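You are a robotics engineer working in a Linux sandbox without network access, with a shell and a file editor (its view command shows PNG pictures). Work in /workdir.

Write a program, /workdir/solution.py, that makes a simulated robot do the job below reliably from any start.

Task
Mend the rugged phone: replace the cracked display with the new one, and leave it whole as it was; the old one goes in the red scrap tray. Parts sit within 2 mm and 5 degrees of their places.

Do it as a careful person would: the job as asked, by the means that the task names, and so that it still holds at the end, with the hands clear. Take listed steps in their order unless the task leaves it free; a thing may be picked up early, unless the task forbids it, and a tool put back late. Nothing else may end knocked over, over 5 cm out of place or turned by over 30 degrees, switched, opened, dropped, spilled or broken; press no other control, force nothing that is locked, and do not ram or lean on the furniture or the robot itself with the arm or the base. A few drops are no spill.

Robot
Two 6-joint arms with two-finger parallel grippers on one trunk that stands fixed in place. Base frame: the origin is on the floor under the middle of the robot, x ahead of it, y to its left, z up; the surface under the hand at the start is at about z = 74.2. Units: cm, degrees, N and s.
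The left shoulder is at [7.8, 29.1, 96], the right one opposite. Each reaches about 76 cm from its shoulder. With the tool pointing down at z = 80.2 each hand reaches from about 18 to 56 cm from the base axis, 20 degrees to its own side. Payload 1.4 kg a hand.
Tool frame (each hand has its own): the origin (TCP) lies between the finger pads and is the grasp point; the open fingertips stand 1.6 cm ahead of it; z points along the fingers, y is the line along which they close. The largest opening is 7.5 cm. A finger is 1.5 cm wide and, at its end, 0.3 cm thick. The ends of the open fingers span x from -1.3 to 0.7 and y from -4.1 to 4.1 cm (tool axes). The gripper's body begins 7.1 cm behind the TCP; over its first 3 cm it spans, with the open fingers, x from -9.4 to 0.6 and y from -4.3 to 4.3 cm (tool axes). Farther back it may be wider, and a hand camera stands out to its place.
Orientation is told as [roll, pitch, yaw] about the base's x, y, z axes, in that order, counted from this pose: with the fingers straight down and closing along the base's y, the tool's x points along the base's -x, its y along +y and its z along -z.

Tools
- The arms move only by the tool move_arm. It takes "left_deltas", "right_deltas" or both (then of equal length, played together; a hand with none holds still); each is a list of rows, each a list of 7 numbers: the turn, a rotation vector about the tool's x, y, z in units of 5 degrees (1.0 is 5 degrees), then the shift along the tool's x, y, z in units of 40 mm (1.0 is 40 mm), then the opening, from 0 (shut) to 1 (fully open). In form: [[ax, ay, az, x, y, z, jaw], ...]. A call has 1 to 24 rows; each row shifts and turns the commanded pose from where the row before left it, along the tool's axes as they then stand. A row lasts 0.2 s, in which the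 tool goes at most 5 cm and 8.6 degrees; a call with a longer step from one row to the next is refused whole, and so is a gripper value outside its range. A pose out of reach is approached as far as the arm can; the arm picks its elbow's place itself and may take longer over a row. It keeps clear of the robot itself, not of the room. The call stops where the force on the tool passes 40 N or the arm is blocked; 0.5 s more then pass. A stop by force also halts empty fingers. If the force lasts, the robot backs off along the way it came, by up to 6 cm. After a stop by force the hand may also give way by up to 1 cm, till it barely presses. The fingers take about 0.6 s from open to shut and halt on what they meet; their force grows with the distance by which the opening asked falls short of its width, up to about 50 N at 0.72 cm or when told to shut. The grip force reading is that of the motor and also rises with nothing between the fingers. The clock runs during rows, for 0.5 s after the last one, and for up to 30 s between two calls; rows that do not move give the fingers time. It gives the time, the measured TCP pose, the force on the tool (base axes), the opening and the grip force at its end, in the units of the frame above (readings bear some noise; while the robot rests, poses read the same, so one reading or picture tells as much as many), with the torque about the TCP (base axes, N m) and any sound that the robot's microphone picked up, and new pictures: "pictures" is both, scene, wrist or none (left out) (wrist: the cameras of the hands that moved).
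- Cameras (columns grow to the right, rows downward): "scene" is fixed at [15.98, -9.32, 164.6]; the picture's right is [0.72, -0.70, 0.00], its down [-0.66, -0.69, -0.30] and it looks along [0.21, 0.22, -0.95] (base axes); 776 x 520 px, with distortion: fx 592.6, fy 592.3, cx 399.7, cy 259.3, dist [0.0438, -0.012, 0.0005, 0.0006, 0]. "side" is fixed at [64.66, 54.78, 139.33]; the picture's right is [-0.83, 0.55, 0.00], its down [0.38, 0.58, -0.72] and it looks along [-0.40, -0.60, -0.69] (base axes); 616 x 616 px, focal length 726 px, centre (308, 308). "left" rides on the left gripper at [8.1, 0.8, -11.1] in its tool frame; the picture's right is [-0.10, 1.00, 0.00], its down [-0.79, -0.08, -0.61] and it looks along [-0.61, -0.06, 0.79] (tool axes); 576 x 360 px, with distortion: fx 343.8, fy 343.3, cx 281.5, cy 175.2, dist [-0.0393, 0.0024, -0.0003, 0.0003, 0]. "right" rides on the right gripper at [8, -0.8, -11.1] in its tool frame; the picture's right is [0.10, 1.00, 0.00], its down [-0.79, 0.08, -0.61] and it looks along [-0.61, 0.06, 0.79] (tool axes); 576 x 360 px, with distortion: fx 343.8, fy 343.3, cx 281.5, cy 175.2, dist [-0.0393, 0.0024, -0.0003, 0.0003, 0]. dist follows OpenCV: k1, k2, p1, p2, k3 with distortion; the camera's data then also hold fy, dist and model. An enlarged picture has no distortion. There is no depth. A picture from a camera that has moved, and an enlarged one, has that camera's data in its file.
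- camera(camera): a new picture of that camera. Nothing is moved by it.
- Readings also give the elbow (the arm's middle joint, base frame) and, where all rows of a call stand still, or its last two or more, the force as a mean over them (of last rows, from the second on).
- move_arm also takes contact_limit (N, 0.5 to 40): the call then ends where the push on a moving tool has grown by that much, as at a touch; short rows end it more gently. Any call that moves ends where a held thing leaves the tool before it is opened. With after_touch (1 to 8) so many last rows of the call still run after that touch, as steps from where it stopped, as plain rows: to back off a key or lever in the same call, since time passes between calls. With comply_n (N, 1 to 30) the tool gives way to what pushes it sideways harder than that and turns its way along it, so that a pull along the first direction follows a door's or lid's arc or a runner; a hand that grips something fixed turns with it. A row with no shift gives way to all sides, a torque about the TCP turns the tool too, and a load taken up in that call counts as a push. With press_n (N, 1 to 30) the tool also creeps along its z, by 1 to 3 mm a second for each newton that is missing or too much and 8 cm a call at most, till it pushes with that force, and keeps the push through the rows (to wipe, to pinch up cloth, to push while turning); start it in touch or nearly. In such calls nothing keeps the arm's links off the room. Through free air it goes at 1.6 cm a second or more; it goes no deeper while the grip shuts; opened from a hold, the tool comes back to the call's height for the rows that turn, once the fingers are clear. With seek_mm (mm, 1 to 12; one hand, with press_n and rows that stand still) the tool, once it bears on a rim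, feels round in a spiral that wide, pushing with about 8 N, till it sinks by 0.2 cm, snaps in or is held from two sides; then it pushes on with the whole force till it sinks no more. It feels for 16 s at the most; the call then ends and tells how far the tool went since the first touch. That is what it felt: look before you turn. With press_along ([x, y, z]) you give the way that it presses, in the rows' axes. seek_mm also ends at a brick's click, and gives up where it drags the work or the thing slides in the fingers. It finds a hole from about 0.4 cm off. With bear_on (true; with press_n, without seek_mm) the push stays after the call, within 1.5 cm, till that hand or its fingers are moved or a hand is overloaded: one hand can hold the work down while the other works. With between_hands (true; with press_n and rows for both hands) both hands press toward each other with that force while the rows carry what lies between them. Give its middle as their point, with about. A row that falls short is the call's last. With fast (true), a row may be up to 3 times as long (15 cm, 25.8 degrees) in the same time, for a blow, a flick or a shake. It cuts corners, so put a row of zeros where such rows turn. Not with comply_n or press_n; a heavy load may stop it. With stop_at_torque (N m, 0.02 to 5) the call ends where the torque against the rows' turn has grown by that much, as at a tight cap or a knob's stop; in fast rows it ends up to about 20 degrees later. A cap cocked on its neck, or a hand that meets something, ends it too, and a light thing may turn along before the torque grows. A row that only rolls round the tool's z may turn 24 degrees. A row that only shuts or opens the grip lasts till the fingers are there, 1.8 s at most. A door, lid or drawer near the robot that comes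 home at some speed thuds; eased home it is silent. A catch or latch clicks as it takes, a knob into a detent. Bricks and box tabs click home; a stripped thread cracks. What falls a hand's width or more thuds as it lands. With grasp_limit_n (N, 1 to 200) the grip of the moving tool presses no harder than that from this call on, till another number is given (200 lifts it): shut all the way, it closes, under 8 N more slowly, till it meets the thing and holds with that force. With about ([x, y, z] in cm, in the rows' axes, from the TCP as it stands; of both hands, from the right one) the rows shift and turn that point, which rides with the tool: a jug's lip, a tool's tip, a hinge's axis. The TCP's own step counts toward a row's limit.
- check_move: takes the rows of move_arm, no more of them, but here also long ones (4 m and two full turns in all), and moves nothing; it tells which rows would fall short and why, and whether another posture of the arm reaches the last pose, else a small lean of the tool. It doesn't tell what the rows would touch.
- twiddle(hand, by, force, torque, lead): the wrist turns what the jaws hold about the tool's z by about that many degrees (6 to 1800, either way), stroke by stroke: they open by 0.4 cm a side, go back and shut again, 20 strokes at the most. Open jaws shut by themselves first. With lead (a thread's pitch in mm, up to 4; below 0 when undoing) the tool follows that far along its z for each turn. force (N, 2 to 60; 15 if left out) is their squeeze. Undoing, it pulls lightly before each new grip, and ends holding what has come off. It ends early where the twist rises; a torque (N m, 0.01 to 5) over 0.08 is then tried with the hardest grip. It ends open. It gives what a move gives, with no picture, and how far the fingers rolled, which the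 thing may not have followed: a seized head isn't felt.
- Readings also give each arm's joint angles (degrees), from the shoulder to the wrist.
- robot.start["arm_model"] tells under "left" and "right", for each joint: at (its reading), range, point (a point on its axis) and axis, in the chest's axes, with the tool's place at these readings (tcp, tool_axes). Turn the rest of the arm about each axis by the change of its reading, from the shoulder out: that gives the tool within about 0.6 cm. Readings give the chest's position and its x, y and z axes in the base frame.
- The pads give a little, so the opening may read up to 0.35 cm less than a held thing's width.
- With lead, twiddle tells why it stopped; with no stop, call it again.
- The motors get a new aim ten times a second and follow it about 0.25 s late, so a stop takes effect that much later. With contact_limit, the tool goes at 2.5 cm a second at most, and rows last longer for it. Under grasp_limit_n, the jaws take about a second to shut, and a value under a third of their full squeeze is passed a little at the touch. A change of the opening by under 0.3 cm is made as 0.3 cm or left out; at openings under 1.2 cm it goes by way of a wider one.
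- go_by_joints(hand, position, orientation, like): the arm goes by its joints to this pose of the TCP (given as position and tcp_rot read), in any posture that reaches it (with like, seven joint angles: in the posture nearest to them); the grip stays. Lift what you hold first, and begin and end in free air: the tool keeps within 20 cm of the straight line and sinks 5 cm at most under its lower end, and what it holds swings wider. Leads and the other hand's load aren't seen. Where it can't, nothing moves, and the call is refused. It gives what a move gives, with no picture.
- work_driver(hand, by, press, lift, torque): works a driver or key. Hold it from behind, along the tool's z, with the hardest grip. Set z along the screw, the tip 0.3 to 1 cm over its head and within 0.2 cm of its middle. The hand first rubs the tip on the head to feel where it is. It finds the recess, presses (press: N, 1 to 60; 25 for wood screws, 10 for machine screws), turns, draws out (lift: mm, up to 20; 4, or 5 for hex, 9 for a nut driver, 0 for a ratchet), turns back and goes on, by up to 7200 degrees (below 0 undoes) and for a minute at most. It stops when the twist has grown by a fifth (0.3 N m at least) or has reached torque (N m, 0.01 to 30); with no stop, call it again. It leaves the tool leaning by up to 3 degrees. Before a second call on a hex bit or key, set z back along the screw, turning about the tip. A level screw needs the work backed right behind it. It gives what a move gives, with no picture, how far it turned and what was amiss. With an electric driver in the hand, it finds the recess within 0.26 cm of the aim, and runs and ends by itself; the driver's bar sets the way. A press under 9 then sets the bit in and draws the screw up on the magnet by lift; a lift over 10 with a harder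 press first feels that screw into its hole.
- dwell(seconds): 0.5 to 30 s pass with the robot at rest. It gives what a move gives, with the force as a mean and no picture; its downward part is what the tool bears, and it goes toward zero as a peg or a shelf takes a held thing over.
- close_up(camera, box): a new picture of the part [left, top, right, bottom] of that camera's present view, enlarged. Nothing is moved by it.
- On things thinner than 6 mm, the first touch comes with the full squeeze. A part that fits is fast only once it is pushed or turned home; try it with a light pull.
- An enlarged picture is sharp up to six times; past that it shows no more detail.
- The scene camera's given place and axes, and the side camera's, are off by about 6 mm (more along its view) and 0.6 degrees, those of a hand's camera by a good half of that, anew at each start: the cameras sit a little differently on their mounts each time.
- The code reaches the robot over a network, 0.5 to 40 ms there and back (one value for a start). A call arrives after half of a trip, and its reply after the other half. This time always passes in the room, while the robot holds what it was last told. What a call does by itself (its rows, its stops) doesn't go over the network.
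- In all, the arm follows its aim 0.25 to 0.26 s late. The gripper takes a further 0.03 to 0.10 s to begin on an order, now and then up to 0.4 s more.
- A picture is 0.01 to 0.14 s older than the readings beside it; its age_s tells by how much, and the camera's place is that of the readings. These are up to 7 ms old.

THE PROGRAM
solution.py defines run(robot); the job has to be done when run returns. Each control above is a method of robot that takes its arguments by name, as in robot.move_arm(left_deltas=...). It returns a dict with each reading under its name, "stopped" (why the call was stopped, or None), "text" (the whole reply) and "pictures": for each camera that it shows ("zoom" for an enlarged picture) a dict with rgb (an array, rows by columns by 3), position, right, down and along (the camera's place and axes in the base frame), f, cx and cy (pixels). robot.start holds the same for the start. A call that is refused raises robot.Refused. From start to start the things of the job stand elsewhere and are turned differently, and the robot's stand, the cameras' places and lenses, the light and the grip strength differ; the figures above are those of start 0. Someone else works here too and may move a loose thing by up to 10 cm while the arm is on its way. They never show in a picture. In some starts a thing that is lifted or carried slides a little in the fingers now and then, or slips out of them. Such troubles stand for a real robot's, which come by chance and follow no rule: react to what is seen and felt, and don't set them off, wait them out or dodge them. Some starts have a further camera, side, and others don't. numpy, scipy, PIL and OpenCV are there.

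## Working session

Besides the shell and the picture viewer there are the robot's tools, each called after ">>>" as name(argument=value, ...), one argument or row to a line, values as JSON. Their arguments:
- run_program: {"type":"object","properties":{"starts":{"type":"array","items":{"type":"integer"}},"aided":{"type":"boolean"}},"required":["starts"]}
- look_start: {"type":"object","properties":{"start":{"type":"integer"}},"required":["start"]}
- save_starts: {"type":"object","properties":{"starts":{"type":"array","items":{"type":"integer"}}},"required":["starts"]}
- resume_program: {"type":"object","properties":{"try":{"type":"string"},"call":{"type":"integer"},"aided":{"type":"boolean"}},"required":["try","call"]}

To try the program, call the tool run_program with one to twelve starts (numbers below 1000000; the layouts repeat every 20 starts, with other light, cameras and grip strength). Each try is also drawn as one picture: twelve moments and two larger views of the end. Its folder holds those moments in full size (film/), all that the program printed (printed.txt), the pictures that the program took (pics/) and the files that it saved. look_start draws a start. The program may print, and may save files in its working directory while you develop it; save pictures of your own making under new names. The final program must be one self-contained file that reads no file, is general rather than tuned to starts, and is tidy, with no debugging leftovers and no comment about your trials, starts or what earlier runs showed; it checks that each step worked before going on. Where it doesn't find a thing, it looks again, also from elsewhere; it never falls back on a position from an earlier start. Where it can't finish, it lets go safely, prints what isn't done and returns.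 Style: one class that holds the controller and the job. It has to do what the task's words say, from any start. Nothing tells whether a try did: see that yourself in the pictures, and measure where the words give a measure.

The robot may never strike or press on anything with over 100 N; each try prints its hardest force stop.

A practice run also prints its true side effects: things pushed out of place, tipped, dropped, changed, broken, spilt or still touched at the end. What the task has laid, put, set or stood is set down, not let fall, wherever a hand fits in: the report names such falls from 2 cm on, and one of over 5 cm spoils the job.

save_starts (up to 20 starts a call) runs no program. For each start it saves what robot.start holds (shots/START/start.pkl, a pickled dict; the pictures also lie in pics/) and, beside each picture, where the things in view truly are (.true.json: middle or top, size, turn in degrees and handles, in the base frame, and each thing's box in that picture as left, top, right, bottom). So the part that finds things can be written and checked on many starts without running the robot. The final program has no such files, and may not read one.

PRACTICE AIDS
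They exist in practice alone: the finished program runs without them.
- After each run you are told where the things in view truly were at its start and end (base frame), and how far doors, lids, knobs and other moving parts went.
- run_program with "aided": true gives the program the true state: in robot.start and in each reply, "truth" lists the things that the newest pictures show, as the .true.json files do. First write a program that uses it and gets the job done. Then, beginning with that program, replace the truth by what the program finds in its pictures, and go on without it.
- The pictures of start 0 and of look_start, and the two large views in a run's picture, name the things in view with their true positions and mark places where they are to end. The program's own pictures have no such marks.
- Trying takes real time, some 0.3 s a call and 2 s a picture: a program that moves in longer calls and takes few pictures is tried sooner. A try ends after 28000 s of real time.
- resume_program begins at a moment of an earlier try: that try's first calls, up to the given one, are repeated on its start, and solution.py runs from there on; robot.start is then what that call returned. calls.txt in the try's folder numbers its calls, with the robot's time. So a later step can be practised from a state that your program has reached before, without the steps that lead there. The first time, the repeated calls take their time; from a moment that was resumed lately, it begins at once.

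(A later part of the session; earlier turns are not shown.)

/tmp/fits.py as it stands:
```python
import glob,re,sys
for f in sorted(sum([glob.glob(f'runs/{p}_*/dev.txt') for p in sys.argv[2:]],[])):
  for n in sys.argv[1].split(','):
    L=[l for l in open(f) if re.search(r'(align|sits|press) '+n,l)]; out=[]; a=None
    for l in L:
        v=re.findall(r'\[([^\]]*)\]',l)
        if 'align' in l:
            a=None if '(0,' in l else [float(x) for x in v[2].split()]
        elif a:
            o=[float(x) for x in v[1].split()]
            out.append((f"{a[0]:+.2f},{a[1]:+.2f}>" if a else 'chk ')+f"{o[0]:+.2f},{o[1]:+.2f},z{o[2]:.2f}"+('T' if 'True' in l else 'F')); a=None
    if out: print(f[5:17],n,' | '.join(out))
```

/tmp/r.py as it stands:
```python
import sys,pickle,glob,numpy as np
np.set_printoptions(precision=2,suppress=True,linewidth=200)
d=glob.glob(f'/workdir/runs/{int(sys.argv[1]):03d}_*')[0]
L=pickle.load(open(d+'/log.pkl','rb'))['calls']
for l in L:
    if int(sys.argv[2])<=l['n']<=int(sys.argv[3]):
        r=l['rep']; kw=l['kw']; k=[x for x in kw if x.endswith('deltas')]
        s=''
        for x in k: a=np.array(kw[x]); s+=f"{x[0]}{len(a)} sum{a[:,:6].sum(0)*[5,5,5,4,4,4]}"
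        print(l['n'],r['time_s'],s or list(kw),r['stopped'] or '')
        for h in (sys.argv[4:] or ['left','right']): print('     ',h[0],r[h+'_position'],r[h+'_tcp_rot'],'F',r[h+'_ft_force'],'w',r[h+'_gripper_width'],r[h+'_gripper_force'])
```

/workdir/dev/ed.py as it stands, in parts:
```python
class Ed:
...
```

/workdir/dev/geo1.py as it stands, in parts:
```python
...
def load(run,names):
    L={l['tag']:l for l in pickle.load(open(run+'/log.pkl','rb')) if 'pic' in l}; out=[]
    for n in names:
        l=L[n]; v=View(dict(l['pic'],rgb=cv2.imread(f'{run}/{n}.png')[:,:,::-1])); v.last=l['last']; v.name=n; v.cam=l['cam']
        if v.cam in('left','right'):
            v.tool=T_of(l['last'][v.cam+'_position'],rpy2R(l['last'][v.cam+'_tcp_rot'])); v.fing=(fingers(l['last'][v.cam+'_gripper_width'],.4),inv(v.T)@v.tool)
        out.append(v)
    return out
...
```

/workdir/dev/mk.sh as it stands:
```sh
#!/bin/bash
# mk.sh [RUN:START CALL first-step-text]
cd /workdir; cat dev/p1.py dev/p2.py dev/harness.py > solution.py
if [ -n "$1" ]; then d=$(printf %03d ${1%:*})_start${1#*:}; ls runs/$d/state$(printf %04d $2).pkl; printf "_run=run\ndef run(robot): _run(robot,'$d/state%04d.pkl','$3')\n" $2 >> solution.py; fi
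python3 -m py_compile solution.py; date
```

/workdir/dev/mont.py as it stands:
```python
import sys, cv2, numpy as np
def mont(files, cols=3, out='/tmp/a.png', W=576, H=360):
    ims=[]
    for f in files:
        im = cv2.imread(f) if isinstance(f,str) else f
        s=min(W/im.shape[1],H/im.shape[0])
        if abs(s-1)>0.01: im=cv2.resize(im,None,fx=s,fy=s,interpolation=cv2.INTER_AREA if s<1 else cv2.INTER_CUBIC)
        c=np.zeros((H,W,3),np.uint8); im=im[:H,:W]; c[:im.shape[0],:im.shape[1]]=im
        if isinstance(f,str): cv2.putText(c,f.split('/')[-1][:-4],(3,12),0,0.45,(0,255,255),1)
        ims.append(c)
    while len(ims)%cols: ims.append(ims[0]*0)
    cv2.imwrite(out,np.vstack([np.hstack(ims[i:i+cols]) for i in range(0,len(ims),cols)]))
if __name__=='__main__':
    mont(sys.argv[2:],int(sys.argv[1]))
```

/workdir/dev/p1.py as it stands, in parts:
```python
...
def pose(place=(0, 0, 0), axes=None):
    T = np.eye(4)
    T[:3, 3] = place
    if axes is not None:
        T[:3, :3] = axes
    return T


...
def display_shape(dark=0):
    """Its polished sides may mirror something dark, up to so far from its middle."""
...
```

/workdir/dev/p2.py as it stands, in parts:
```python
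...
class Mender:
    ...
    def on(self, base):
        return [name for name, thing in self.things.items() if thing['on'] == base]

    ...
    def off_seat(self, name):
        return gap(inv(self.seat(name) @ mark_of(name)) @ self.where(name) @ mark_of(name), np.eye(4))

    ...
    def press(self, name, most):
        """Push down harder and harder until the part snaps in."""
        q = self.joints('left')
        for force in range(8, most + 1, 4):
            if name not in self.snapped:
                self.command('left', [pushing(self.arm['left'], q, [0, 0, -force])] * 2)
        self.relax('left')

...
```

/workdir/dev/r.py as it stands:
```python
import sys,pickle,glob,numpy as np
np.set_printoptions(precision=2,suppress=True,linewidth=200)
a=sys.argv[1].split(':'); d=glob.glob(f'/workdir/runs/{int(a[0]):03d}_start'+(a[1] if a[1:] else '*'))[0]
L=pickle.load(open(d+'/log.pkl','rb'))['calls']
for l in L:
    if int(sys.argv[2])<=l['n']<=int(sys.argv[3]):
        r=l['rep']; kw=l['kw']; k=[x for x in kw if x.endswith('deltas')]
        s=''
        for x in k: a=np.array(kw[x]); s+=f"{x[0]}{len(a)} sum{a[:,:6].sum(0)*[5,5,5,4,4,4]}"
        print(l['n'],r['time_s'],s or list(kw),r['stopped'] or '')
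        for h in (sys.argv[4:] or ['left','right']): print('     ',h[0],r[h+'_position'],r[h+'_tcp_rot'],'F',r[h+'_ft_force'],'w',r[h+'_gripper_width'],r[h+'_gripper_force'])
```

View /tmp/a.png

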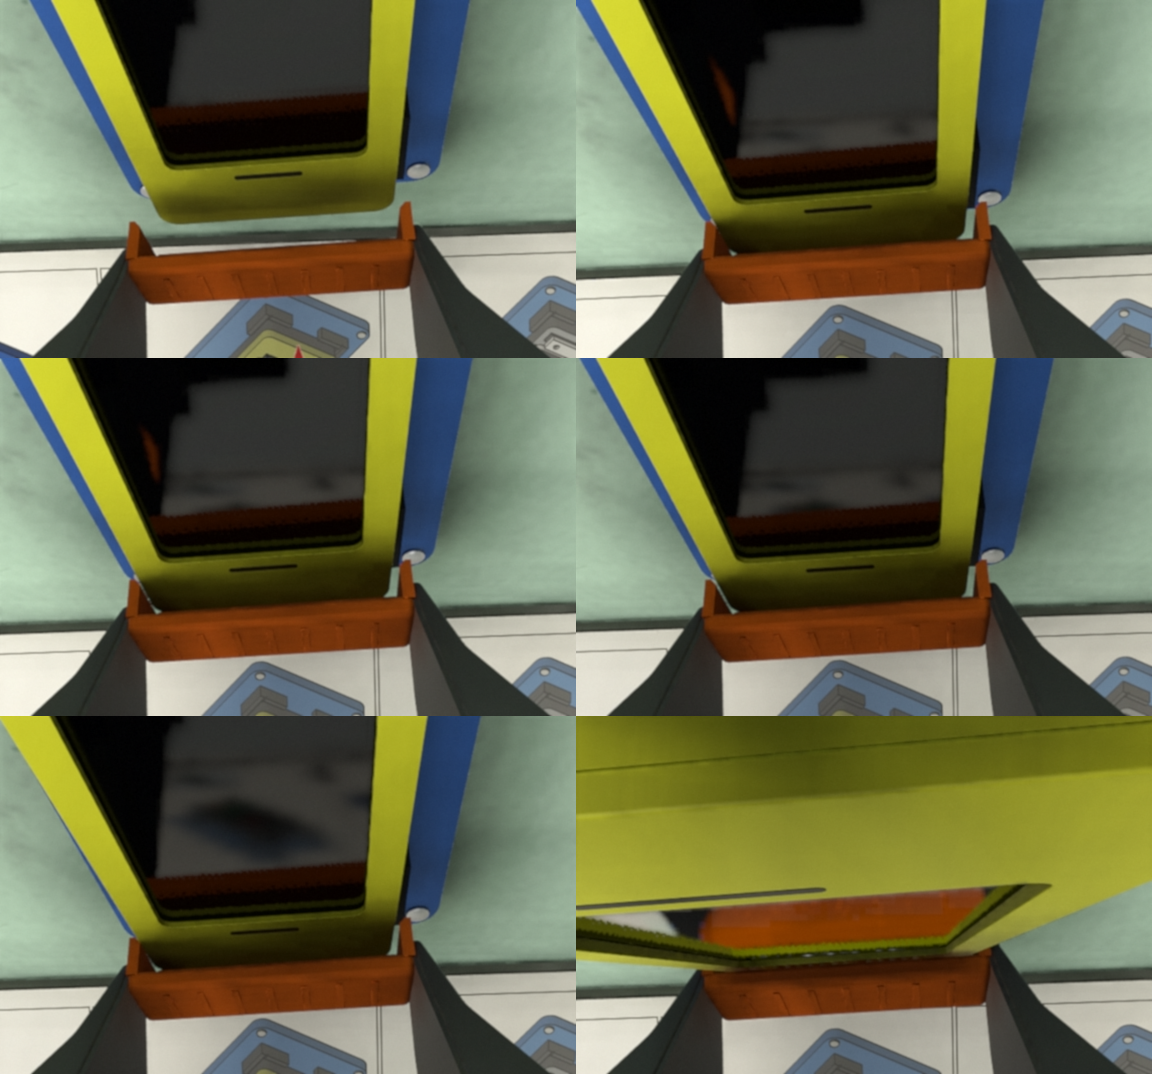

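```bash
cd /workdir; cat > /tmp/hk.py <<'EOF'
import glob,re,pickle,sys,numpy as np
np.set_printoptions(precision=2,suppress=True,linewidth=200)
for d in sorted(sum([glob.glob(f'/workdir/runs/{g}_start*') for g in sys.argv[1:]],[])):
    try: L={l['n']:l['rep'] for l in pickle.load(open(d+'/log.pkl','rb'))['calls']}
    except Exception: continue
    txt=open(d+'/dev.txt').read()
    for m in re.finditer(r'\[(\d+)\]   lower (\w+) bumper \[([^\]]*)\]',txt):
        n=int(m[1]); v=np.array(m[3].split(),float)
        p=re.search(r'\[(\d+)\]   press \w+ bumper (\w+)',txt[m.end():])
        if not p: continue
        e=int(p[1]); 
        if e-n>14: continue
        P0=np.array(L[n]['left_position'])
        print(d[-12:],m[2][:2],p[2][0],'lean',round(-L[n]['left_tcp_rot'][1]),'x',np.array([L[k]['left_position'][0]-P0[0]+v[0] for k in range(n,e+1) if k in L]),'z',np.array([L[k]['left_position'][2]-P0[2]+v[2] for k in range(n,e+1) if k in L]),'w',L[n]['left_gripper_width'],L[e]['left_gripper_width'])
EOF
python3 /tmp/hk.py 061 060 059 | sed 's/  */ /g'; python3 dev/r.py 61:119 547 562 left | grep -o "w .*"
```

```text
/059_start89 or T lean 4 x [0.06 0.05 0.03 0.07 0.05 0.07 0.06 0.06 0.1 ] z [ 0.68 0.66 -0.11 -0.25 -0.38 -0.49 -0.64 -0.78 -0.23] w 6.53 6.53
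/059_start89 gr T lean 3 x [-0.37 0.05 -0.01 0. -0.01 -0.09 -0.07 -0.13 -0.12 -0.05] z [ 0.71 0.24 -0.05 -0.07 -0.17 -0.23 -0.35 -0.41 -0.51 -0.12] w 6.53 6.53
/059_start90 or T lean 14 x [ 0.13 -0.13 0.01 -0.07 -0.13 -0.16 -0.22 -0.04] z [ 0.8 0.58 0.08 0.04 -0.06 -0.13 -0.3 0.03] w 6.5 6.5
/059_start90 gr T lean -3 x [-0.24 0.18 0.01 0.05 0.08 0.07 0.08 0.05 0.06] z [ 0.79 0.36 0.14 0.11 0.06 0. -0.05 -0.19 0.06] w 6.53 6.53
/059_start96 or T lean 3 x [ 0.11 -0.06 -0.06 -0.04 -0.05 -0.08 -0.07 -0.09 -0.15 -0.06] z [ 0.89 0.45 0.04 -0.02 -0.16 -0.25 -0.35 -0.43 -0.62 -0.03] w 6.53 6.53
/059_start96 gr T lean 1 x [-0.25 0.22 0.02 0.08 0.08 0.04 0.03 0.01 0.05] z [ 0.83 0.23 0.1 0.05 0.01 -0.07 -0.14 -0.28 0.04] w 6.53 6.53
/059_start98 or T lean 4 x [ 0.24 0.05 0.03 0.07 0.05 0.02 0.04 -0.03 0.09] z [ 0.92 0.67 -0. -0.1 -0.23 -0.37 -0.47 -0.71 -0.1 ] w 6.53 6.53
/059_start98 gr T lean 3 x [-0.3 0.15 -0.05 -0.07 -0.09 -0.07 -0.12 -0.16 0. ] z [ 0.72 0.46 0.02 -0.02 -0.14 -0.21 -0.28 -0.38 -0.04] w 6.51 6.51
060_start101 or F lean 20 x [ 0.2 0.1 -0.01 0.02 -0.06 -0.08 -0.2 -0.4 -0.4 0.27] z [ 0.7 0.52 0.21 0.1 -0.04 -0.15 -0.32 -0.6 -0.7 0.4 ] w 6.5 6.5
060_start101 or T lean 21 x [ 0.13 -0.4 -0.32 -0.37 -0.5 -0.62 -0.71 -0.9 -0.36] z [ 0.78 0.57 0.26 0.13 -0.05 -0.22 -0.36 -0.59 0.17] w 6.5 6.5
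060_start101 gr T lean 0 x [-0.29 0.08 -0.07 -0.12 -0.12 -0.14 -0.14 -0.15 -0.08] z [ 0.64 0.19 -0.04 -0.11 -0.22 -0.32 -0.41 -0.54 -0.08] w 6.53 6.53
060_start112 or T lean 16 x [ 0.09 -0.16 -0.12 -0.18 -0.2 -0.25 -0.41 -0.07] z [ 0.93 0.13 0.08 -0.01 -0.08 -0.18 -0.41 -0.03] w 6.5 6.5
060_start112 gr T lean -1 x [-0.4 0.09 0.04 0.03 0.04 0.03 0.01 -0.01] z [ 0.53 0.38 0.11 0.08 -0.03 -0.08 -0.19 -0.03] w 6.52 6.52
060_start113 or T lean 4 x [ 0.02 0.08 -0.03 0.01 0.02 0.03 0.02 0.01 0.07] z [ 0.58 0.38 0.08 0.02 -0.13 -0.3 -0.4 -0.6 0. ] w 6.56 6.56
060_start113 gr T lean 4 x [-0.27 0.04 -0.07 -0.07 -0.1 -0.13 -0.16 -0.19 -0.19 -0.1 ] z [ 0.69 0.38 0.02 -0.03 -0.14 -0.22 -0.3 -0.39 -0.5 -0.1 ] w 6.52 6.52
060_start115 or T lean 4 x [ 0.11 -0.12 -0.14 -0.13 -0.15 -0.15 -0.15 -0.02] z [ 0.77 0.41 0.01 -0.03 -0.1 -0.15 -0.32 -0.07] w 6.51 6.51
060_start115 gr T lean -2 x [-0.27 0.09 0.02 0.05 0.07 0.01 0.03 0.07 0.03] z [ 0.83 0.38 0.14 0.11 0.08 -0. -0.07 -0.16 0.04] w 6.52 6.52
/060_start97 or T lean 8 x [ 0.1 -0.1 -0.12 -0.14 -0.19 -0.19 -0.15 -0.09] z [ 0.67 0.34 -0.1 -0.2 -0.36 -0.44 -0.64 -0.22] w 6.52 6.52
/060_start97 gr T lean 2 x [-0.29 0.15 -0.12 -0.08 -0.1 -0.11 -0.14 -0.12 -0.07] z [ 0.62 0.31 0.02 -0.01 -0.07 -0.17 -0.26 -0.38 -0.03] w 6.52 6.52
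061_start102 or T lean 21 x [ 0.03 -0.17 -0.2 -0.32 -0.4 -0.42 -0.59 -0.81 -0.24] z [ 0.38 0.52 0.09 -0. -0.12 -0.27 -0.43 -0.74 0.08] w 6.52 6.52
061_start102 gr T lean 6 x [-0.3 0.1 -0.03 -0.05 -0.1 -0.13 -0.2 -0.18 -0.09] z [ 0.53 0.3 0.01 -0.06 -0.16 -0.24 -0.35 -0.44 -0.02] w 6.52 6.52
061_start103 or T lean 0 x [ 0.15 -0.03 -0.01 0.03 0.05 0.04 0.02 0. 0.02] z [ 0.87 0.66 0.19 -0.1 -0.18 -0.23 -0.29 -0.4 -0.15] w 6.52 6.52
061_start103 gr T lean 0 x [-0.28 0.04 0.08 0.02 -0.02 0. 0.06 0.02] z [ 0.79 0.22 0.14 0.11 0.04 0. -0.06 0.01] w 6.52 6.52
061_start104 or T lean 0 x [ 0.01 -0.16 -0.08 -0.06 -0.08 -0.09 -0.12 -0.09 -0.07] z [ 0.68 0.39 0.09 -0.2 -0.25 -0.32 -0.44 -0.54 -0.2 ] w 6.51 6.51
061_start104 gr T lean 0 x [-0.25 0.2 0.07 0.11 0.11 0.06 0.06 0.06 0.11] z [ 0.74 0.35 0.14 0.09 0.05 0.01 -0.04 -0.17 0.04] w 6.51 6.51
061_start105 or T lean -3 x [ 0.03 0.01 -0.07 0.01 0.01 0.02 0.01 0.03 0.04] z [ 0.69 0.43 0.11 -0.03 -0.08 -0.15 -0.2 -0.3 -0.07] w 6.53 6.53
061_start105 gr T lean 12 x [-0.37 0. -0.07 -0.11 -0.12 -0.14 -0.15 -0.17 -0.06] z [0.63 0.3 0.19 0.19 0.17 0.15 0.13 0.01 0.13] w 6.5 6.5
061_start106 or T lean 1 x [-0.06 -0.01 -0.1 -0.07 -0.08 -0.05 -0.12 -0.12 -0.07] z [ 0.69 0.65 -0.03 -0.1 -0.18 -0.22 -0.3 -0.46 -0.1 ] w 6.53 6.53
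061_start106 gr T lean 1 x [-0.29 0.06 -0.07 -0.06 -0.07 -0.06 -0.05 -0.09 -0.04] z [ 0.63 0.38 0.14 0.13 0.08 0.03 -0.07 -0.14 0.05] w 6.53 6.53
061_start107 or T lean 23 x [ 0.21 -0. 0.07 -0.06 -0.11 -0.17 -0.3 -0.54 -0.02] z [ 0.96 0.46 0.19 -0.05 -0.15 -0.28 -0.4 -0.79 0.03] w 6.51 6.51
061_start107 gr T lean 0 x [-0.16 0.23 0.04 0.12 0.07 0.06 0.08 0.04 0.08] z [ 0.85 0.61 0.07 0.01 -0.07 -0.15 -0.27 -0.37 -0.02] w 6.51 6.51
061_start110 or T lean 13 x [ 0.02 -0.05 -0.11 -0.13 -0.15 -0.17 -0.21 -0.31 -0.01] z [ 0.66 0.79 0.03 -0.04 -0.1 -0.18 -0.28 -0.44 -0.04] w 6.51 6.51
061_start110 gr T lean -3 x [-0.37 0.22 0.07 0.12 0.14 0.1 0.1 0.08] z [ 0.65 0.49 0.07 0.02 -0.05 -0.09 -0.23 -0.02] w 6.53 6.53
061_start111 or T lean 9 x [-0.01 -0.05 -0.05 -0.12 -0.17 -0.16 -0.19 -0.11] z [ 0.59 0.31 0.04 -0.14 -0.21 -0.28 -0.42 -0.18] w 6.51 6.51
061_start111 gr T lean -2 x [-0.2 0.12 0. 0.01 0. 0.02 0.03 0.01 0.04] z [ 0.9 0.44 0.12 0.08 0.03 -0.04 -0.09 -0.16 0.01] w 6.51 6.51
061_start118 or T lean 4 x [ 0.05 -0.04 -0.1 -0.04 -0.1 -0.08 -0.16 -0.16 -0.08] z [ 0.89 0.61 0.03 -0.05 -0.16 -0.29 -0.4 -0.6 -0.04] w 6.53 6.53
061_start118 gr T lean 3 x [-0.33 0.06 -0.13 -0.13 -0.16 -0.18 -0.23 -0.22 -0.14] z [ 0.66 0.33 0.04 -0.02 -0.07 -0.19 -0.26 -0.35 -0.03] w 6.53 6.53
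061_start119 or F lean 21 x [ 0.13 -0.13 -0.15 -0.22 -0.23 -0.26 -0.36 -0.52 -0.65 -0.13] z [ 0.58 0.41 -0.04 -0.16 -0.22 -0.29 -0.36 -0.54 -0.87 -0.08] w 6.5 6.5
061_start119 or F lean 21 x [ 0.04 -0.19 -0.09 -0.2 -0.21 -0.3 -0.32 -0.55 -0.65 -0.07] z [ 0.5 0.37 -0.02 -0.06 -0.11 -0.18 -0.24 -0.47 -0.75 0.05] w 6.5 6.5
061_start119 or F lean 21 x [-0.07 -0.22 -0.07 -0.17 -0.19 -0.21 -0.37 -0.5 -0.59 0.04] z [ 0.21 0.42 -0.07 -0.2 -0.28 -0.36 -0.51 -0.62 -1.04 -0.22] w 6.5 6.5
061_start119 or F lean 21 x [-0.05 -0.13 -0.25 -0.26 -0.26 -0.29 -0.35 -0.51 -0.66 -0.09] z [ 0.16 0.28 -0.01 -0.13 -0.21 -0.28 -0.39 -0.57 -0.93 -0.12] w 6.5 6.5
061_start119 or F lean 23 x [ 0.18 -0.12 0.01 -0.15 -0.18 -0.26 -0.29 -0.32 -0.46 0.09] z [ 0.83 0.43 -0.02 -0.32 -0.39 -0.47 -0.54 -0.62 -0.87 -0.28] w 6.5 6.5
061_start119 or F lean 20 x [ 0.11 -0.06 -0.24 -0.28 -0.31 -0.38 -0.41 -0.61 -0.63 -0.23] z [ 1.09 0.57 0.05 0.02 -0.05 -0.14 -0.2 -0.4 -0.46 0.1 ] w 6.5 6.5
061_start119 or F lean 19 x [ 0.2 -0.26 -0.24 -0.27 -0.35 -0.34 -0.38 -0.56 -0.59 -0.18] z [ 0.78 0.32 0.06 -0. -0.07 -0.14 -0.23 -0.4 -0.5 0.09] w 6.5 6.5
061_start119 or F lean 19 x [-0.2 -0.25 -0.07 -0.15 -0.2 -0.26 -0.34 -0.45 -0.48 -0.09] z [ 0.83 0.47 -0.03 -0.08 -0.15 -0.24 -0.32 -0.53 -0.62 -0.02] w 6.5 6.5
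w 6.32 22.1
w 6.32 21.5
w 6.32 21.9
w 6.32 22.1
w 6.32 22.4
w 6.22 41.8
w 6.46 53.9
w 6.5 56.9
w 6.5 56.4
w 6.5 56.3
w 6.5 56.6
w 6.5 56.3
```

```bash
cd /workdir; awk -F'[][]' '$2>=855 && $2<=915' runs/061_start119/dev.txt | cut -c1-200; rm -f /tmp/a.png; python3 dev/dv.py 61:119 1 2 858 863 865 867 874 912
```

```text
[858]    see l orange  s1.3 0.79 orang[ 0.16 -0.31 -0.23 -0.09  0.03  4.93]
[858]   lay orange bumper [46.8 23.8 74.2  0.4] -> [46.89 23.52 73.97  5.35]
[862]    see l orange  s2 0.74 orang[-0.05  0.03 -0.19 -0.02 -0.07  0.21]
[864]    see l orange  s0.6 0.68 orang[-0.19  0.19  0.   -0.02 -0.06  1.1 ]
[867]    see l orange  s0 0.53 orang[ 0.21  0.14 -0.11  0.   -0.01  0.25]
[867]   lose orange bumper [46.64 23.71 74.2   6.65]
[867] TROUBLE in expect the orange bumper was not where it had been
[874]    TRUTH orange bumper [47.0, 23.5, 74.9] yaw -90.0 tilt 0
[874]    see s orange  s1.5 0.99 orang[ 0.04  0.23 -0.17  0.94  0.96  0.78]
[874]   seek orange bumper [47.16 23.97 74.27  0.77] tilt [0.95 0.96]
[879]    see l fixture s2 0.00 slack[0. 0. 0. 0. 0. 0.]
[879]    see l orange  s2 0.98 orang[-0.32 -0.39  0.03 -5.76  0.98  1.54]
[881]    see l fixture s0.6 0.00 slack[0. 0. 0. 0. 0. 0.]
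[881]    see l orange  s0.6 1.00 orang[ 0.03  0.09  0.01 -0.68 -1.39  0.41]
[889]    see l fixture s0 0.00 slack[0. 0. 0. 0. 0. 0.]
[889]    see l orange  s0 1.00 orang[ 0.11  0.13  0.04  0.39 -1.   -0.14]
[891]   grasp orange bumper w=6.36 lean 1 held [-0.04  0.    0.15  0.42 -0.89 -0.  ]
[903]    see l orange  s1.3 0.87 orang[-0.05 -0.22  0.17 -0.06  0.04  2.22]
[903]   lay orange bumper [46.8 23.8 74.2  0.4] -> [46.97 23.52 74.37  2.46]
[907]    see l orange  s2 0.74 orang[-0.1  -0.18 -0.58 -0.03 -0.04  0.32]
[909]    see l orange  s0.6 0.65 orang[-0.25  0.19  0.01 -0.02 -0.06  1.22]
[912]    see l orange  s0 0.53 orang[ 0.16  0.13 -0.09 -0.   -0.01  0.21]
[912]   lose orange bumper [46.62 23.51 74.2   3.99]
[912] TROUBLE in expect the orange bumper was not where it had been[ WARN:0@0.492] global loadsave.cpp:275 findDecoder imread_('/workdir/runs/061_start119/v0863.png'): can't open/read file: check file path/integrity
Traceback (most recent call last):
  File "/workdir/dev/dv.py", line 35, in <module>
    show(sys.argv[1],[int(c) for c in sys.argv[4:]],int(sys.argv[2]),int(sys.argv[3]))
    ~~~~^^^^^^^^^^^^^^^^^^^^^^^^^^^^^^^^^^^^^^^^^^^^^^^^^^^^^^^^^^^^^^^^^^^^^^^^^^^^^^
  File "/workdir/dev/dv.py", line 33, in show
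    mont(ims,cols,W=576*z,H=360*z)
    ~~~~^^^^^^^^^^^^^^^^^^^^^^^^^^
  File "/workdir/dev/mont.py", line 6, in mont
    s=min(W/im.shape[1],H/im.shape[0])
            ^^^^^^^^
AttributeError: 'NoneType' object has no attribute 'shape'
```

View /tmp/a.png

```text
The path /tmp/a.png does not exist. Please provide a valid path.
```

```bash
cd /workdir; rm -f /tmp/a.png; python3 dev/dv.py 61:119 1 2 858 862 864 867 889 912
```

```text
(no output)
```

View /tmp/a.png

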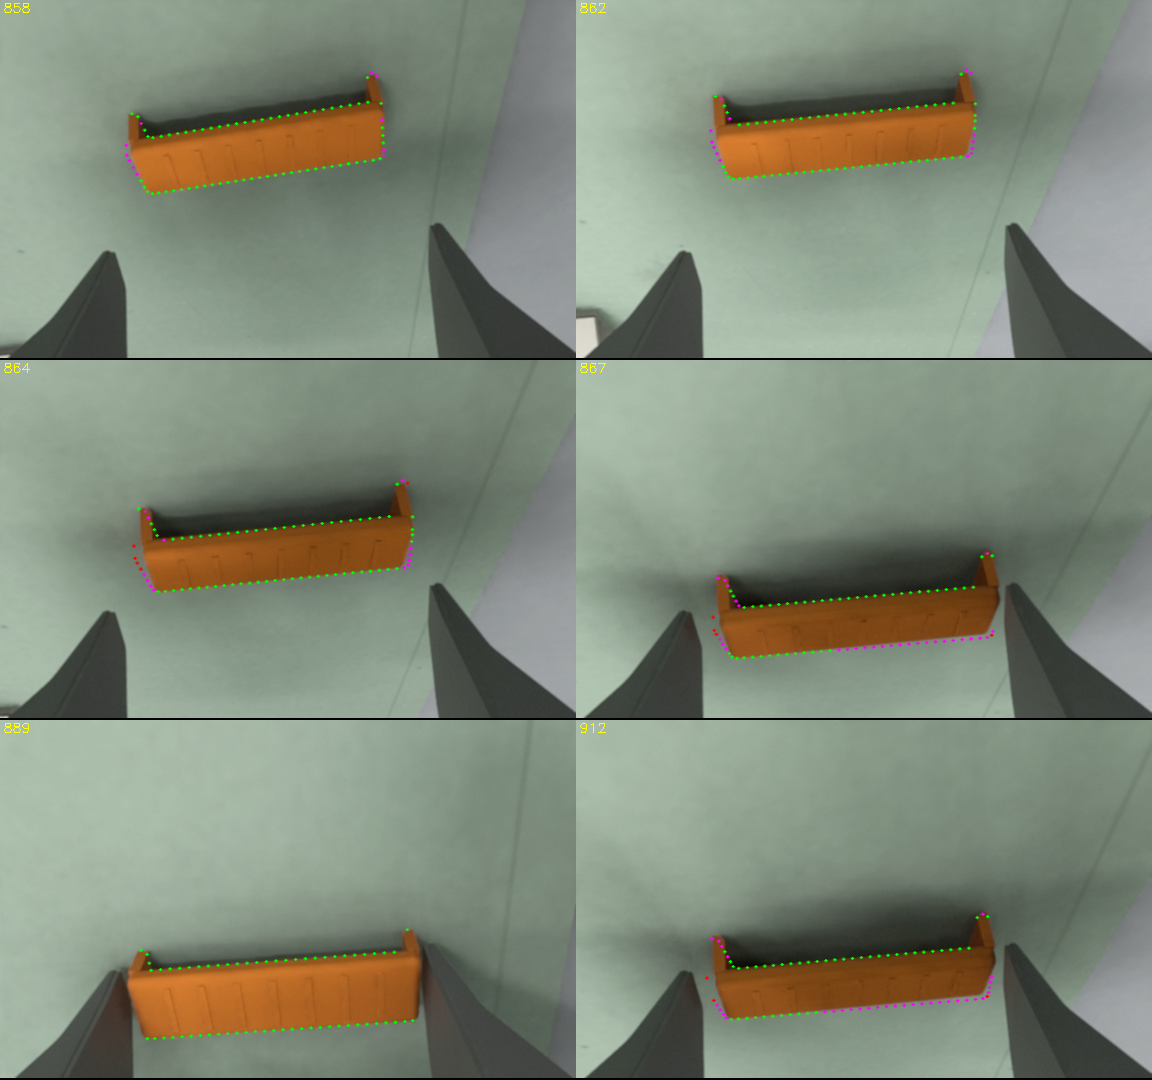

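```bash
cd /workdir; python3 /tmp/fits.py "new display" '061' | cut -c1-200; for s in 119 102 110 105; do echo == $s; grep -E "new display" runs/061_start$s/dev.txt | grep -v " see " | grep -v seek | cut -c1-170; done
```

```text
061_start102 new display +0.18,-0.05>+0.04,+0.04,z0.03T | +0.02,+0.05>-0.00,+0.06,z0.08F | +0.06,-0.08>-0.00,-0.04,z0.03T
061_start103 new display +0.07,-0.04>+0.02,-0.01,z0.01T
061_start104 new display +0.08,-0.02>+0.04,-0.02,z0.04T
061_start105 new display +0.17,-0.05>+0.05,+0.01,z0.01T
061_start106 new display +0.11,+0.00>-0.00,+0.05,z0.06T
061_start107 new display +0.04,+0.02>+0.03,+0.02,z0.13F | +0.09,-0.02>+0.02,+0.02,z0.04T
061_start110 new display +0.10,-0.02>+0.05,+0.01,z0.06F | +0.05,-0.01>+0.03,-0.02,z0.03T
061_start111 new display +0.11,-0.09>+0.15,-0.11,z0.08F | +0.06,+0.05>-0.00,+0.03,z0.03T
061_start118 new display +0.02,-0.04>+0.00,-0.00,z0.05T
061_start119 new display +0.08,+0.01>+0.04,+0.01,z0.04T | +0.04,-0.02>-0.00,+0.01,z0.05T
== 119
[272] =====  new display t=396
[289]   grasp new display w=4.9 lean 5 held [-0.01 -0.   -0.06 -0.7   0.3   0.  ]
[291]   measure_hold new display [-2.91 -0.01  2.19]
[296]   align new display (0, 0.4) -> [-0.03  0.38]
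[297]   lower new display [-0.07  0.41 -0.01  0.23  0.56 -0.1 ]
[298]   feel new display [-0.03  0.39  0.13  0.24  0.3  -0.11] hold [-2.9  -0.01  2.17] TRUE [42.9, -0.1, 77.0] [76.7, 77.2] t0
[312]   align new display [0.08 0.  ] -> [0.08 0.01]
[313]   lower new display [ 0.06  0.03 -0.04 -0.04  0.3   0.27]
[314]   sits new display True [ 0.04  0.01  0.04 -0.02  0.31  0.29] [0.] TRUE [43.0, -0.4, 76.9] [76.6, 77.1] t0
[318]   sits new display False [ 0.06  0.01 -0.    0.    0.    0.02] [] TRUE [43.0, -0.4, 76.8] [76.6, 77.1] t0
[318]   sits new display False [ 0.06  0.01 -0.    0.    0.    0.02] [] TRUE [43.0, -0.4, 76.8] [76.6, 77.1] t0
[318] TROUBLE in check_seat the new display does not sit in its seat
[324]   sits new display False [ 0.06  0.01 -0.    0.    0.    0.02] [] TRUE [43.0, -0.4, 76.8] [76.6, 77.1] t0
[324]   sits new display False [ 0.06  0.01 -0.    0.    0.    0.02] [] TRUE [43.0, -0.4, 76.8] [76.6, 77.1] t0
[338]   grasp new display w=4.9 lean 5 held [ 0.07 -0.    0.05  0.69 -0.72 -0.  ]
[343]   measure_hold new display [-2.92 -0.01  2.07]
[348]   align new display (0, 0.4) -> [-0.04  0.3 ]
[349]   lower new display [ 0.1   0.18  0.03 -0.28  0.   -0.12]
[350]   feel new display [ 0.04  0.07  0.13 -0.49 -0.02 -0.21] hold [-2.9  -0.03  2.08] TRUE [43.0, -0.4, 76.9] [76.7, 77.2] t0
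[366]   align new display [0.08 0.  ] -> [ 0.04 -0.02]
[367]   lower new display [-0.02  0.03 -0.07 -0.41  0.34 -0.28]
[368]   sits new display True [-0.    0.01  0.05 -0.41  0.4  -0.31] [0.] TRUE [43.0, -0.4, 76.8] [76.6, 77.1] t0
[372]   sits new display True [ 0.03  0.03 -0.    0.    0.   -0.22] [] TRUE [43.0, -0.4, 76.8] [76.6, 77.1] t0
[375]   sits new display True [ 0.    0.03 -0.    0.    0.   -0.2 ] [] TRUE [43.0, -0.4, 76.8] [76.6, 77.1] t0
== 102
[297] =====  new display t=434
[309]   grasp new display w=4.9 lean 0 held [-0.07  0.   -0.08  0.24  0.   -0.  ]
[311]   measure_hold new display [-2.96  0.02  1.85]
[318]   align new display (0, 0.4) -> [-0.02  0.42]
[319]   lower new display [-0.1   0.46 -0.07  0.47 -0.06 -0.31]
[320]   feel new display [-0.06  0.38  0.13  0.36 -0.12 -0.23] hold [-2.94  0.02  1.82] TRUE [42.9, -0.1, 77.0] [76.7, 77.2] t1
[325]   align new display [0.08 0.  ] -> [ 0.18 -0.05]
[326]   lower new display [ 0.09  0.01 -0.08 -0.15 -0.3   0.28]
[327]   sits new display True [ 0.04  0.04  0.03  0.06 -0.19  0.2 ] [0.] TRUE [43.0, -0.4, 76.9] [76.6, 77.1] t0
[331]   sits new display False [ 0.06  0.   -0.    0.   -0.    0.01] [] TRUE [43.0, -0.5, 76.8] [76.6, 77.1] t0
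[331]   sits new display False [ 0.06  0.   -0.    0.   -0.    0.01] [] TRUE [43.0, -0.5, 76.8] [76.6, 77.1] t0
[331] TROUBLE in check_seat the new display does not sit in its seat
[337]   sits new display False [ 0.07  0.01 -0.    0.   -0.    0.02] [] TRUE [43.0, -0.5, 76.8] [76.6, 77.1] t0
[337]   sits new display False [ 0.07  0.01 -0.    0.   -0.    0.02] [] TRUE [43.0, -0.5, 76.8] [76.6, 77.1] t0
[352]   grasp new display w=4.9 lean -0 held [-0.14 -0.   -0.15 -0.52  0.57 -0.  ]
[358]   measure_hold new display [-2.89 -0.01  1.92]
[366]   align new display (0, 0.4) -> [-0.08  0.36]
[367]   lower new display [-0.16  0.32  0.02  0.05 -0.25 -0.42]
[368]   feel new display [-0.03  0.23  0.13 -0.27 -0.23 -0.1 ] hold [-2.95 -0.01  2.04] TRUE [42.9, -0.2, 77.1] [76.7, 77.4] t1
[372]   align new display [0.08 0.  ] -> [0.02 0.05]
[373]   lower new display [-0.11  0.14 -0.14 -0.04  0.74 -0.2 ]
[374]   sits new display False [-0.    0.06  0.08 -0.13  0.6  -0.13] [0.] TRUE [42.9, -0.4, 77.0] [76.6, 77.3] t1
[379]   align new display [0.08 0.  ] -> [ 0.06 -0.08]
[380]   lower new display [-0.1   0.05 -0.21 -0.34  0.56  0.09]
[381]   sits new display True [-0.   -0.04  0.03 -0.56  0.41 -0.11] [0.] TRUE [42.9, -0.5, 76.9] [76.6, 77.3] t1
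[385]   sits new display True [ 0.02 -0.01 -0.    0.   -0.    0.08] [] TRUE [43.0, -0.5, 76.8] [76.6, 77.1] t0
[388]   sits new display True [ 0.   -0.01 -0.    0.   -0.    0.1 ] [] TRUE [43.0, -0.5, 76.8] [76.6, 77.1] t0
== 110
[283] =====  new display t=416
[295]   grasp new display w=4.9 lean 0 held [ 0.05 -0.   -0.03 -0.2   0.09  0.  ]
[297]   measure_hold new display [-3.05  0.    1.84]
[304]   align new display (0, 0.4) -> [-0.05  0.44]
[305]   lower new display [-0.08  0.51  0.02  1.32 -0.15 -0.1 ]
[306]   feel new display [-0.03  0.49  0.13  1.34 -0.26 -0.12] hold [-3.03  0.01  1.81] TRUE [43.0, 4.9, 77.0] [76.6, 77.3] t1
[310]   align new display [0.08 0.  ] -> [ 0.1  -0.02]
[311]   lower new display [ 0.02  0.04  0.01  0.04 -0.05 -0.22]
[312]   sits new display False [ 0.05  0.01  0.06  0.12 -0.11 -0.18] [0.] TRUE [43.0, 4.5, 76.9] [76.6, 77.1] t0
[315]   align new display [0.08 0.  ] -> [ 0.05 -0.01]
[316]   lower new display [-0.02  0.04 -0.09  0.27  0.05 -0.12]
[317]   sits new display True [ 0.03 -0.02  0.03  0.14 -0.25 -0.07] [0.] TRUE [43.0, 4.4, 76.8] [76.6, 77.1] t0
[321]   sits new display False [ 0.05 -0.01 -0.    0.   -0.   -0.09] [] TRUE [43.0, 4.4, 76.8] [76.6, 77.1] t0
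[321]   sits new display False [ 0.05 -0.01 -0.    0.   -0.   -0.09] [] TRUE [43.0, 4.4, 76.8] [76.6, 77.1] t0
[321] TROUBLE in check_seat the new display does not sit in its seat
[327]   sits new display True [ 0.05 -0.02 -0.    0.   -0.   -0.13] [] TRUE [43.0, 4.4, 76.8] [76.6, 77.1] t0
[330]   sits new display True [ 0.02 -0.02 -0.    0.   -0.   -0.07] [] TRUE [43.0, 4.4, 76.8] [76.6, 77.1] t0
== 105
[313] =====  new display t=476
[326]   grasp new display w=4.9 lean 0 held [-0.06  0.   -0.03  0.27  0.13 -0.  ]
[328]   measure_hold new display [-2.98  0.03  2.03]
[334]   align new display (0, 0.4) -> [0.   0.28]
[335]   lower new display [-0.07  0.33 -0.05  0.21 -0.34 -0.01]
[336]   feel new display [-0.15  0.36  0.13  0.18 -0.46 -0.03] hold [-2.91  0.04  1.88] TRUE [37.8, 9.9, 77.0] [76.7, 77.2] t0
[345]   align new display [0.08 0.  ] -> [ 0.17 -0.05]
[346]   lower new display [ 0.08  0.01 -0.01 -0.09  0.18  0.16]
[347]   sits new display True [ 0.05  0.01  0.01 -0.11  0.01 -0.01] [0.] TRUE [38.1, 9.6, 76.8] [76.6, 77.1] t0
[351]   sits new display False [ 0.06  0.01 -0.    0.   -0.    0.03] [] TRUE [38.1, 9.6, 76.8] [76.6, 77.1] t0
[351]   sits new display False [ 0.06  0.01 -0.    0.   -0.    0.03] [] TRUE [38.1, 9.6, 76.8] [76.6, 77.1] t0
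[351] TROUBLE in check_seat the new display does not sit in its seat
[357]   sits new display True [ 0.06  0.01 -0.    0.   -0.    0.04] [] TRUE [38.1, 9.6, 76.8] [76.6, 77.1] t0
[360]   sits new display True [ 0.03  0.01 -0.    0.   -0.    0.07] [] TRUE [38.1, 9.6, 76.8] [76.6, 77.1] t0
```

```bash
cd /workdir; grep -H "sits new display.*\[\] " runs/05[2-9]_*/dev.txt runs/06[01]_*/dev.txt | sed 's/runs.//; s/.dev.txt//; s/sits new display//; s/  */ /g' | uniq | cut -c1-140 | awk '{k=$1; sub(/:.*/,"",k); if(k!=p){printf "\n%s ",k; p=k}; s=$0; sub(/^[^ ]* /,"",s); gsub(/\[|\]/," ",s); n=split(s,a," "); printf "| %s x%s y%s", substr(a[1],1,1), a[2], a[3]; if(a[8]=="TRUE") printf " (%s %s)", a[12], a[13]}'
```

```text
057_start85 | T x0.01 y-0.03 (76.6, 77.1)| T x-0.03 y-0.02 (76.6, 77.1)
057_start86 | T x-0.02 y0.01 (76.6, 77.1)| T x-0.05 y0.01 (76.6, 77.1)
057_start87 | T x-0.01 y0.02 (76.6, 77.1)| T x0.01 y0. (76.6, 77.1)| T x-0.01 y-0.01 (76.6, 77.1)| T x-0.01 y0. (76.6, 77.1)| T x0.03 y0.01 (76.6, 77.1)| T x0.04 y0.01 (76.6, 77.1)| T x-0.01 y0.02 (76.6, 77.1)
057_start88 | T x-0.01 y-0.03 (76.6, 77.1)| T x-0.04 y-0.02 (76.6, 77.1)
058_start87 | T x0.03 y-0. (76.6, 77.1)| T x-0. y-0. (76.6, 77.1)
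058_start89 | T x0. y-0.03 (76.6, 77.1)| T x-0.03 y-0.02 (76.6, 77.1)
058_start94 | T x0.02 y-0.01 (76.6, 77.1)| T x0.01 y0.01 (76.6, 77.1)
059_start89 | T x0. y0.02 (76.6, 77.1)| T x-0.03 y0.03 (76.6, 77.1)
059_start90 | T x-0. y0.02 (76.6, 77.1)| T x-0.02 y0.04 (76.6, 77.1)
059_start96 | T x-0. y0.02 (76.6, 77.1)| T x-0.03 y0.03 (76.6, 77.1)
059_start98 | T x-0. y0.02 (76.6, 77.1)| T x-0.02 y0.03 (76.6, 77.1)
060_start101 | T x-0.01 y0.03 (76.6, 77.1)| T x-0.02 y0.04 (76.6, 77.1)
060_start112 | T x-0. y0. (76.6, 77.1)| T x-0.01 y0.02 (76.6, 77.1)
060_start113 | T x0.01 y0.02 (76.6, 77.1)| T x-0.03 y0.04 (76.6, 77.1)
060_start115 | T x0.03 y-0.01 (76.6, 77.1)| T x0. y-0.01 (76.6, 77.1)
060_start97 | T x0.03 y0.02 (76.6, 77.1)| T x0.02 y0.02 (76.6, 77.1)
061_start102 | F x0.06 y0. (76.6, 77.1)| F x0.07 y0.01 (76.6, 77.1)| T x0.02 y-0.01 (76.6, 77.1)| T x0. y-0.01 (76.6, 77.1)
061_start103 | T x-0. y-0. (76.6, 77.1)| T x-0.03 y0.02 (76.6, 77.1)
061_start104 | T x0.03 y-0. (76.6, 77.1)| T x-0. y0.01 (76.6, 77.1)
061_start105 | F x0.06 y0.01 (76.6, 77.1)| T x0.06 y0.01 (76.6, 77.1)| T x0.03 y0.01 (76.6, 77.1)
061_start106 | T x0.01 y-0.01 (76.6, 77.1)| T x0.01 y0.01 (76.6, 77.1)
061_start107 | T x0.04 y0.04 (76.6, 77.1)| T x0.03 y0.04 (76.6, 77.1)
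061_start110 | F x0.05 y-0.01 (76.6, 77.1)| T x0.05 y-0.02 (76.6, 77.1)| T x0.02 y-0.02 (76.6, 77.1)
061_start111 | T x-0. y0.02 (76.6, 77.1)| T x-0.05 y0.03 (76.6, 77.1)
061_start118 | T x0.01 y-0.01 (76.6, 77.1)| T x-0.02 y0.01 (76.6, 77.1)
061_start119 | F x0.06 y0.01 (76.6, 77.1)| F x0.06 y0.01 (76.6, 77.1)| T x0.03 y0.03 (76.6, 77.1)| T x0. y0.03 (76.6, 77.1)
```

```bash
cd /workdir; for s in 110 111 104; do echo == $s; grep -v " see " runs/061_start$s/dev.txt | awk '/===== +bezel/{c++} c==1{print} /===== +near/{if(c==1)exit}' | cut -c1-260; done; echo == 102; grep -B8 -A6 "as expected to the right" runs/061_start102/dev.txt | cut -c1-200
```

```text
== 110
[136] =====  bezel t=220
[142] CHECK right hand would fall short: row 2, 3, 4 (row 2: joint 6 at its end (1 is at the shoulder); short by 5.6 cm and 16.0 degrees; no clear posture reaches the last pose from here)
[142]   plan_pull bezel at -6.5 lean 31 hold 0.2 strength 13.0 q [30. 66. 56. 48. 58. 34.] apart 1.3
[164]   grasp bezel w=5.93 lean 31 held [ 0.03 -0.    0.07 -0.35 -0.46 -0.  ]
[170]   hold_down tip [-0.31  0.42  2.89] want [0.15 0.59 2.95] F [-0.2, -1.3, 10.4]
[173] HEARD pop
[176] REACH as the arm can: row 2 (row 2: the arm would meet the other arm; short by 0.7 cm and 0.0 degrees)
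right joints allow a turn about the tool's z of: [0.0
[178] TROUBLE in command a pose was out of reach of the right arm
[196]   lay bezel [43.2  30.4  74.2   0.22] -> [43.42 30.21 74.31  0.07]
[196] =====  near bracket t=316
== 111
[127] =====  bezel t=220
[133] CHECK right hand would fall short: row 2, 3, 4 (row 2: joint 6 at its end (1 is at the shoulder); short by 8.7 cm and 24.0 degrees; no clear posture reaches the last pose from here)
[133]   plan_pull bezel at -6.5 lean 31 hold 0.4 strength 13.0 q [35. 67. 56. 38. 57. 45.] apart 1.1
[154]   grasp bezel w=5.91 lean 31 held [-0.01 -0.    0.01 -0.21 -0.6  -0.  ]
[161]   hold_down tip [0.01 0.96 2.71] want [0.36 0.9  2.95] F [-0.6, -0.3, 10.2]
[162] HEARD pop
[165] REACH as the arm can: row 2 (row 2: the arm would meet the other arm; short by 0.5 cm and 0.0 degrees)
right joints allow a turn about the tool's z of: [0.0
[167] TROUBLE in command a pose was out of reach of the right arm
[185]   lay bezel [40.8  -0.2  74.2   0.24] -> [40.86 -0.33 74.45 -0.23]
[185] =====  near bracket t=308
== 104
[134] =====  bezel t=225
[140] CHECK left hand would fall short: row 1, 2, 3, 4 (row 1: the arm would meet the robot's body; short by 3.1 cm and 2.0 degrees; no clear posture reaches the last pose from here; it does with the tool turned 
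[144] CHECK left hand would fall short: row 1, 2, 3, 4 (row 1: the arm would meet the robot's body; short by 3.5 cm and 3.0 degrees; no clear posture reaches the last pose from here; it does with the tool turned 
[144]   plan_pull bezel at -6.5 lean 28 hold -0.1 strength 13.0 q [37. 66. 56. 47. 57. 44.] apart 1.3
[157] REACH as the arm can: row 3 (row 3: the arm would meet the robot's body; short by 0.5 cm and 0.0 degrees)
right_position: [26.03, -36.78, 94.3]
right_tcp_ro
[159] TROUBLE in command a pose was out of reach of the left arm
[168] CHECK left hand would fall short: row 1, 2, 3, 4 (row 1: the arm would meet the robot's body; short by 3.6 cm and 3.0 degrees; no clear posture reaches the last pose from here; it does with the tool turned 
[172] CHECK left hand would fall short: row 1, 2, 3, 4 (row 1: the arm would meet the robot's body; short by 3.5 cm and 3.0 degrees; no clear posture reaches the last pose from here; it does with the tool turned 
[172]   plan_pull bezel at 6.0 lean 0 hold 1.4 strength 10.6 q [ 45.  42. 110. -10.  92. 100.] apart 0.9
[197]   grasp bezel w=5.95 lean 0 held [-0.07  0.    0.01 -0.04  0.15 -0.  ]
[204]   hold_down tip [1.8  0.78 2.83] want [1.4  0.43 2.95] F [0.8, 0.5, 8.1]
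[208] HEARD pop
[226]   lay bezel [39.  34.  74.2  0.3] -> [38.92 34.01 73.96  0.15]
[226] =====  near bracket t=394
== 102
[136] =====  bezel t=208
[140] CHECK left hand would fall short: row 1, 2, 3, 4 (row 1: the arm can't take that pose from this posture; short by 2.8 cm and 0.0 degrees; no clear posture reaches the last pose from here; it doe
[142] CHECK right hand would fall short: row 2, 3, 4 (row 2: joint 6 at its end (1 is at the shoulder); short by 3.3 cm and 11.0 degrees; no clear posture reaches the last pose from here)
[142]   plan_pull bezel at -6.5 lean 31 hold 0.3 strength 13.0 q [ 27.  66.  55.  60.  46. -43.] apart 2.1
[144]    see r fixture s6 0.28 slack[ 2.28 -0.66  0.63  1.66  4.25 -1.47]
[144]    see r fixture s7.8 0.92 slack[ -3.99  -0.39  -1.57   4.96  -6.62 -10.88]
[146]    see r fixture s1.2 0.03 slack[ 0.57 -0.11  0.19 -0.72  0.26  1.33]
[146]    see r fixture s3 0.18 slack[ 0.73 -2.35  0.16  0.5  -1.24  2.89]
[146] TROUBLE in see_phone the phone does not look as expected to the right hand
[156] CHECK right hand would fall short: row 2, 3, 4 (row 2: joint 4 at its end (1 is at the shoulder); short by 19.0 cm and 79.0 degrees; no clear posture reaches the last pose from here)
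[156]   plan_pull bezel at -6.5 lean 31 hold -0.3 strength 13.0 q [24. 61. 68. 46. 53. 29.] apart 1.4
[158]    see r fixture s6 0.95 slack[ 0.34  0.86  0.3  -2.11 -3.26 -5.91]
[160]    see r fixture s1.2 0.91 slack[ 0.1   0.15  0.29 -2.55  0.34 -1.05]
[168]    see l fixture s2 0.95 slack[ 0.45 -0.13 -0.14 -0.01  0.85 -0.73]
[168]    see l bezel s0 0.95
```

```bash
cd /workdir/dev; cp p2.py p2_061.py; cp p1.py p1_061.py; cat > e48.py <<'EOF'
from ed import Ed
e=Ed('p2.py')
e('''        """Lower a bumper just beyond the phone's end, draw it against that end and press it on."""''',
  '''        """Lower a bumper beyond the phone's end, draw it against that end and press it on.
        If it stays high it rides on the bezel, where a push would tip the phone."""''')
e("shift + [.15 * end, 0]) + .6)","shift + [.35 * end, 0]) + .5)")
e('''step=.2)
        self.press(name, 28)''','''step=.2)
        if self.off_seat(name)[2] < .45:
            self.press(name, 28)''')
e("play=(.05, .07, .065, .8), lead=.08","play=(.062, .07, .065, .8), lead=.06")
e("display_shape(5.195)], seat=pose([-.02, 0, 2.43]))","display_shape(5.195)], seat=pose([-.01, 0, 2.43]))")
EOF
PYTHONPATH=. python3 e48.py; cat ed.py; cd ..; dev/mk.sh; diff dev/p2.py dev/p2_061.py
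```

```text
class Ed:
    def __init__(s,p): s.p='/workdir/dev/'+p; s.s=open(s.p).read()
    def __call__(s,a,b):
        assert s.s.count(a)==1,(a,s.s.count(a)); s.s=s.s.replace(a,b); open(s.p,'w').write(s.s)
    def fn(s,name,new,indent='    '):
        import re
        m=re.search(rf'^{indent}def {name}\(.*?(?=^{indent}def |^{indent}# ---|^def |^# ---|^class |^[A-Z]|\Z)',s.s,re.S|re.M); assert m,name
        tail=m.group(0)[len(m.group(0).rstrip('\n')):]
        s.s=s.s[:m.start()]+(indent+new.strip()+tail if new else '')+s.s[m.end():]; open(s.p,'w').write(s.s)
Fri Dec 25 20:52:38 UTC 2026
21,22c21,22
<                play=(.062, .07, .065, .8), lead=.06, perch=(.4, .13), mark=-4.5, aloft=1, seated=1, sway=(.1, .1, .005, .05, .05, 1),
<                looks=[display_shape(), display_shape(4.95), display_shape(5.195)], seat=pose([-.01, 0, 2.43]))
---
>                play=(.05, .07, .065, .8), lead=.08, perch=(.4, .13), mark=-4.5, aloft=1, seated=1, sway=(.1, .1, .005, .05, .05, 1),
>                looks=[display_shape(), display_shape(4.95), display_shape(5.195)], seat=pose([-.02, 0, 2.43]))
935,936c935
<         """Lower a bumper beyond the phone's end, draw it against that end and press it on.
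<         If it stays high it rides on the bezel, where a push would tip the phone."""
---
>         """Lower a bumper just beyond the phone's end, draw it against that end and press it on."""
939c938
<         self.lower('left', self.align(name, shift + [.35 * end, 0]) + .5)
---
>         self.lower('left', self.align(name, shift + [.15 * end, 0]) + .6)
942,943c941
<         if self.off_seat(name)[2] < .45:
<             self.press(name, 28)
---
>         self.press(name, 28)
```

```bash
cd /workdir; dev/mk.sh 61:119 534 "fit the orange"
```

```text
runs/061_start119/state0534.pkl
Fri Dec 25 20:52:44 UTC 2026
```

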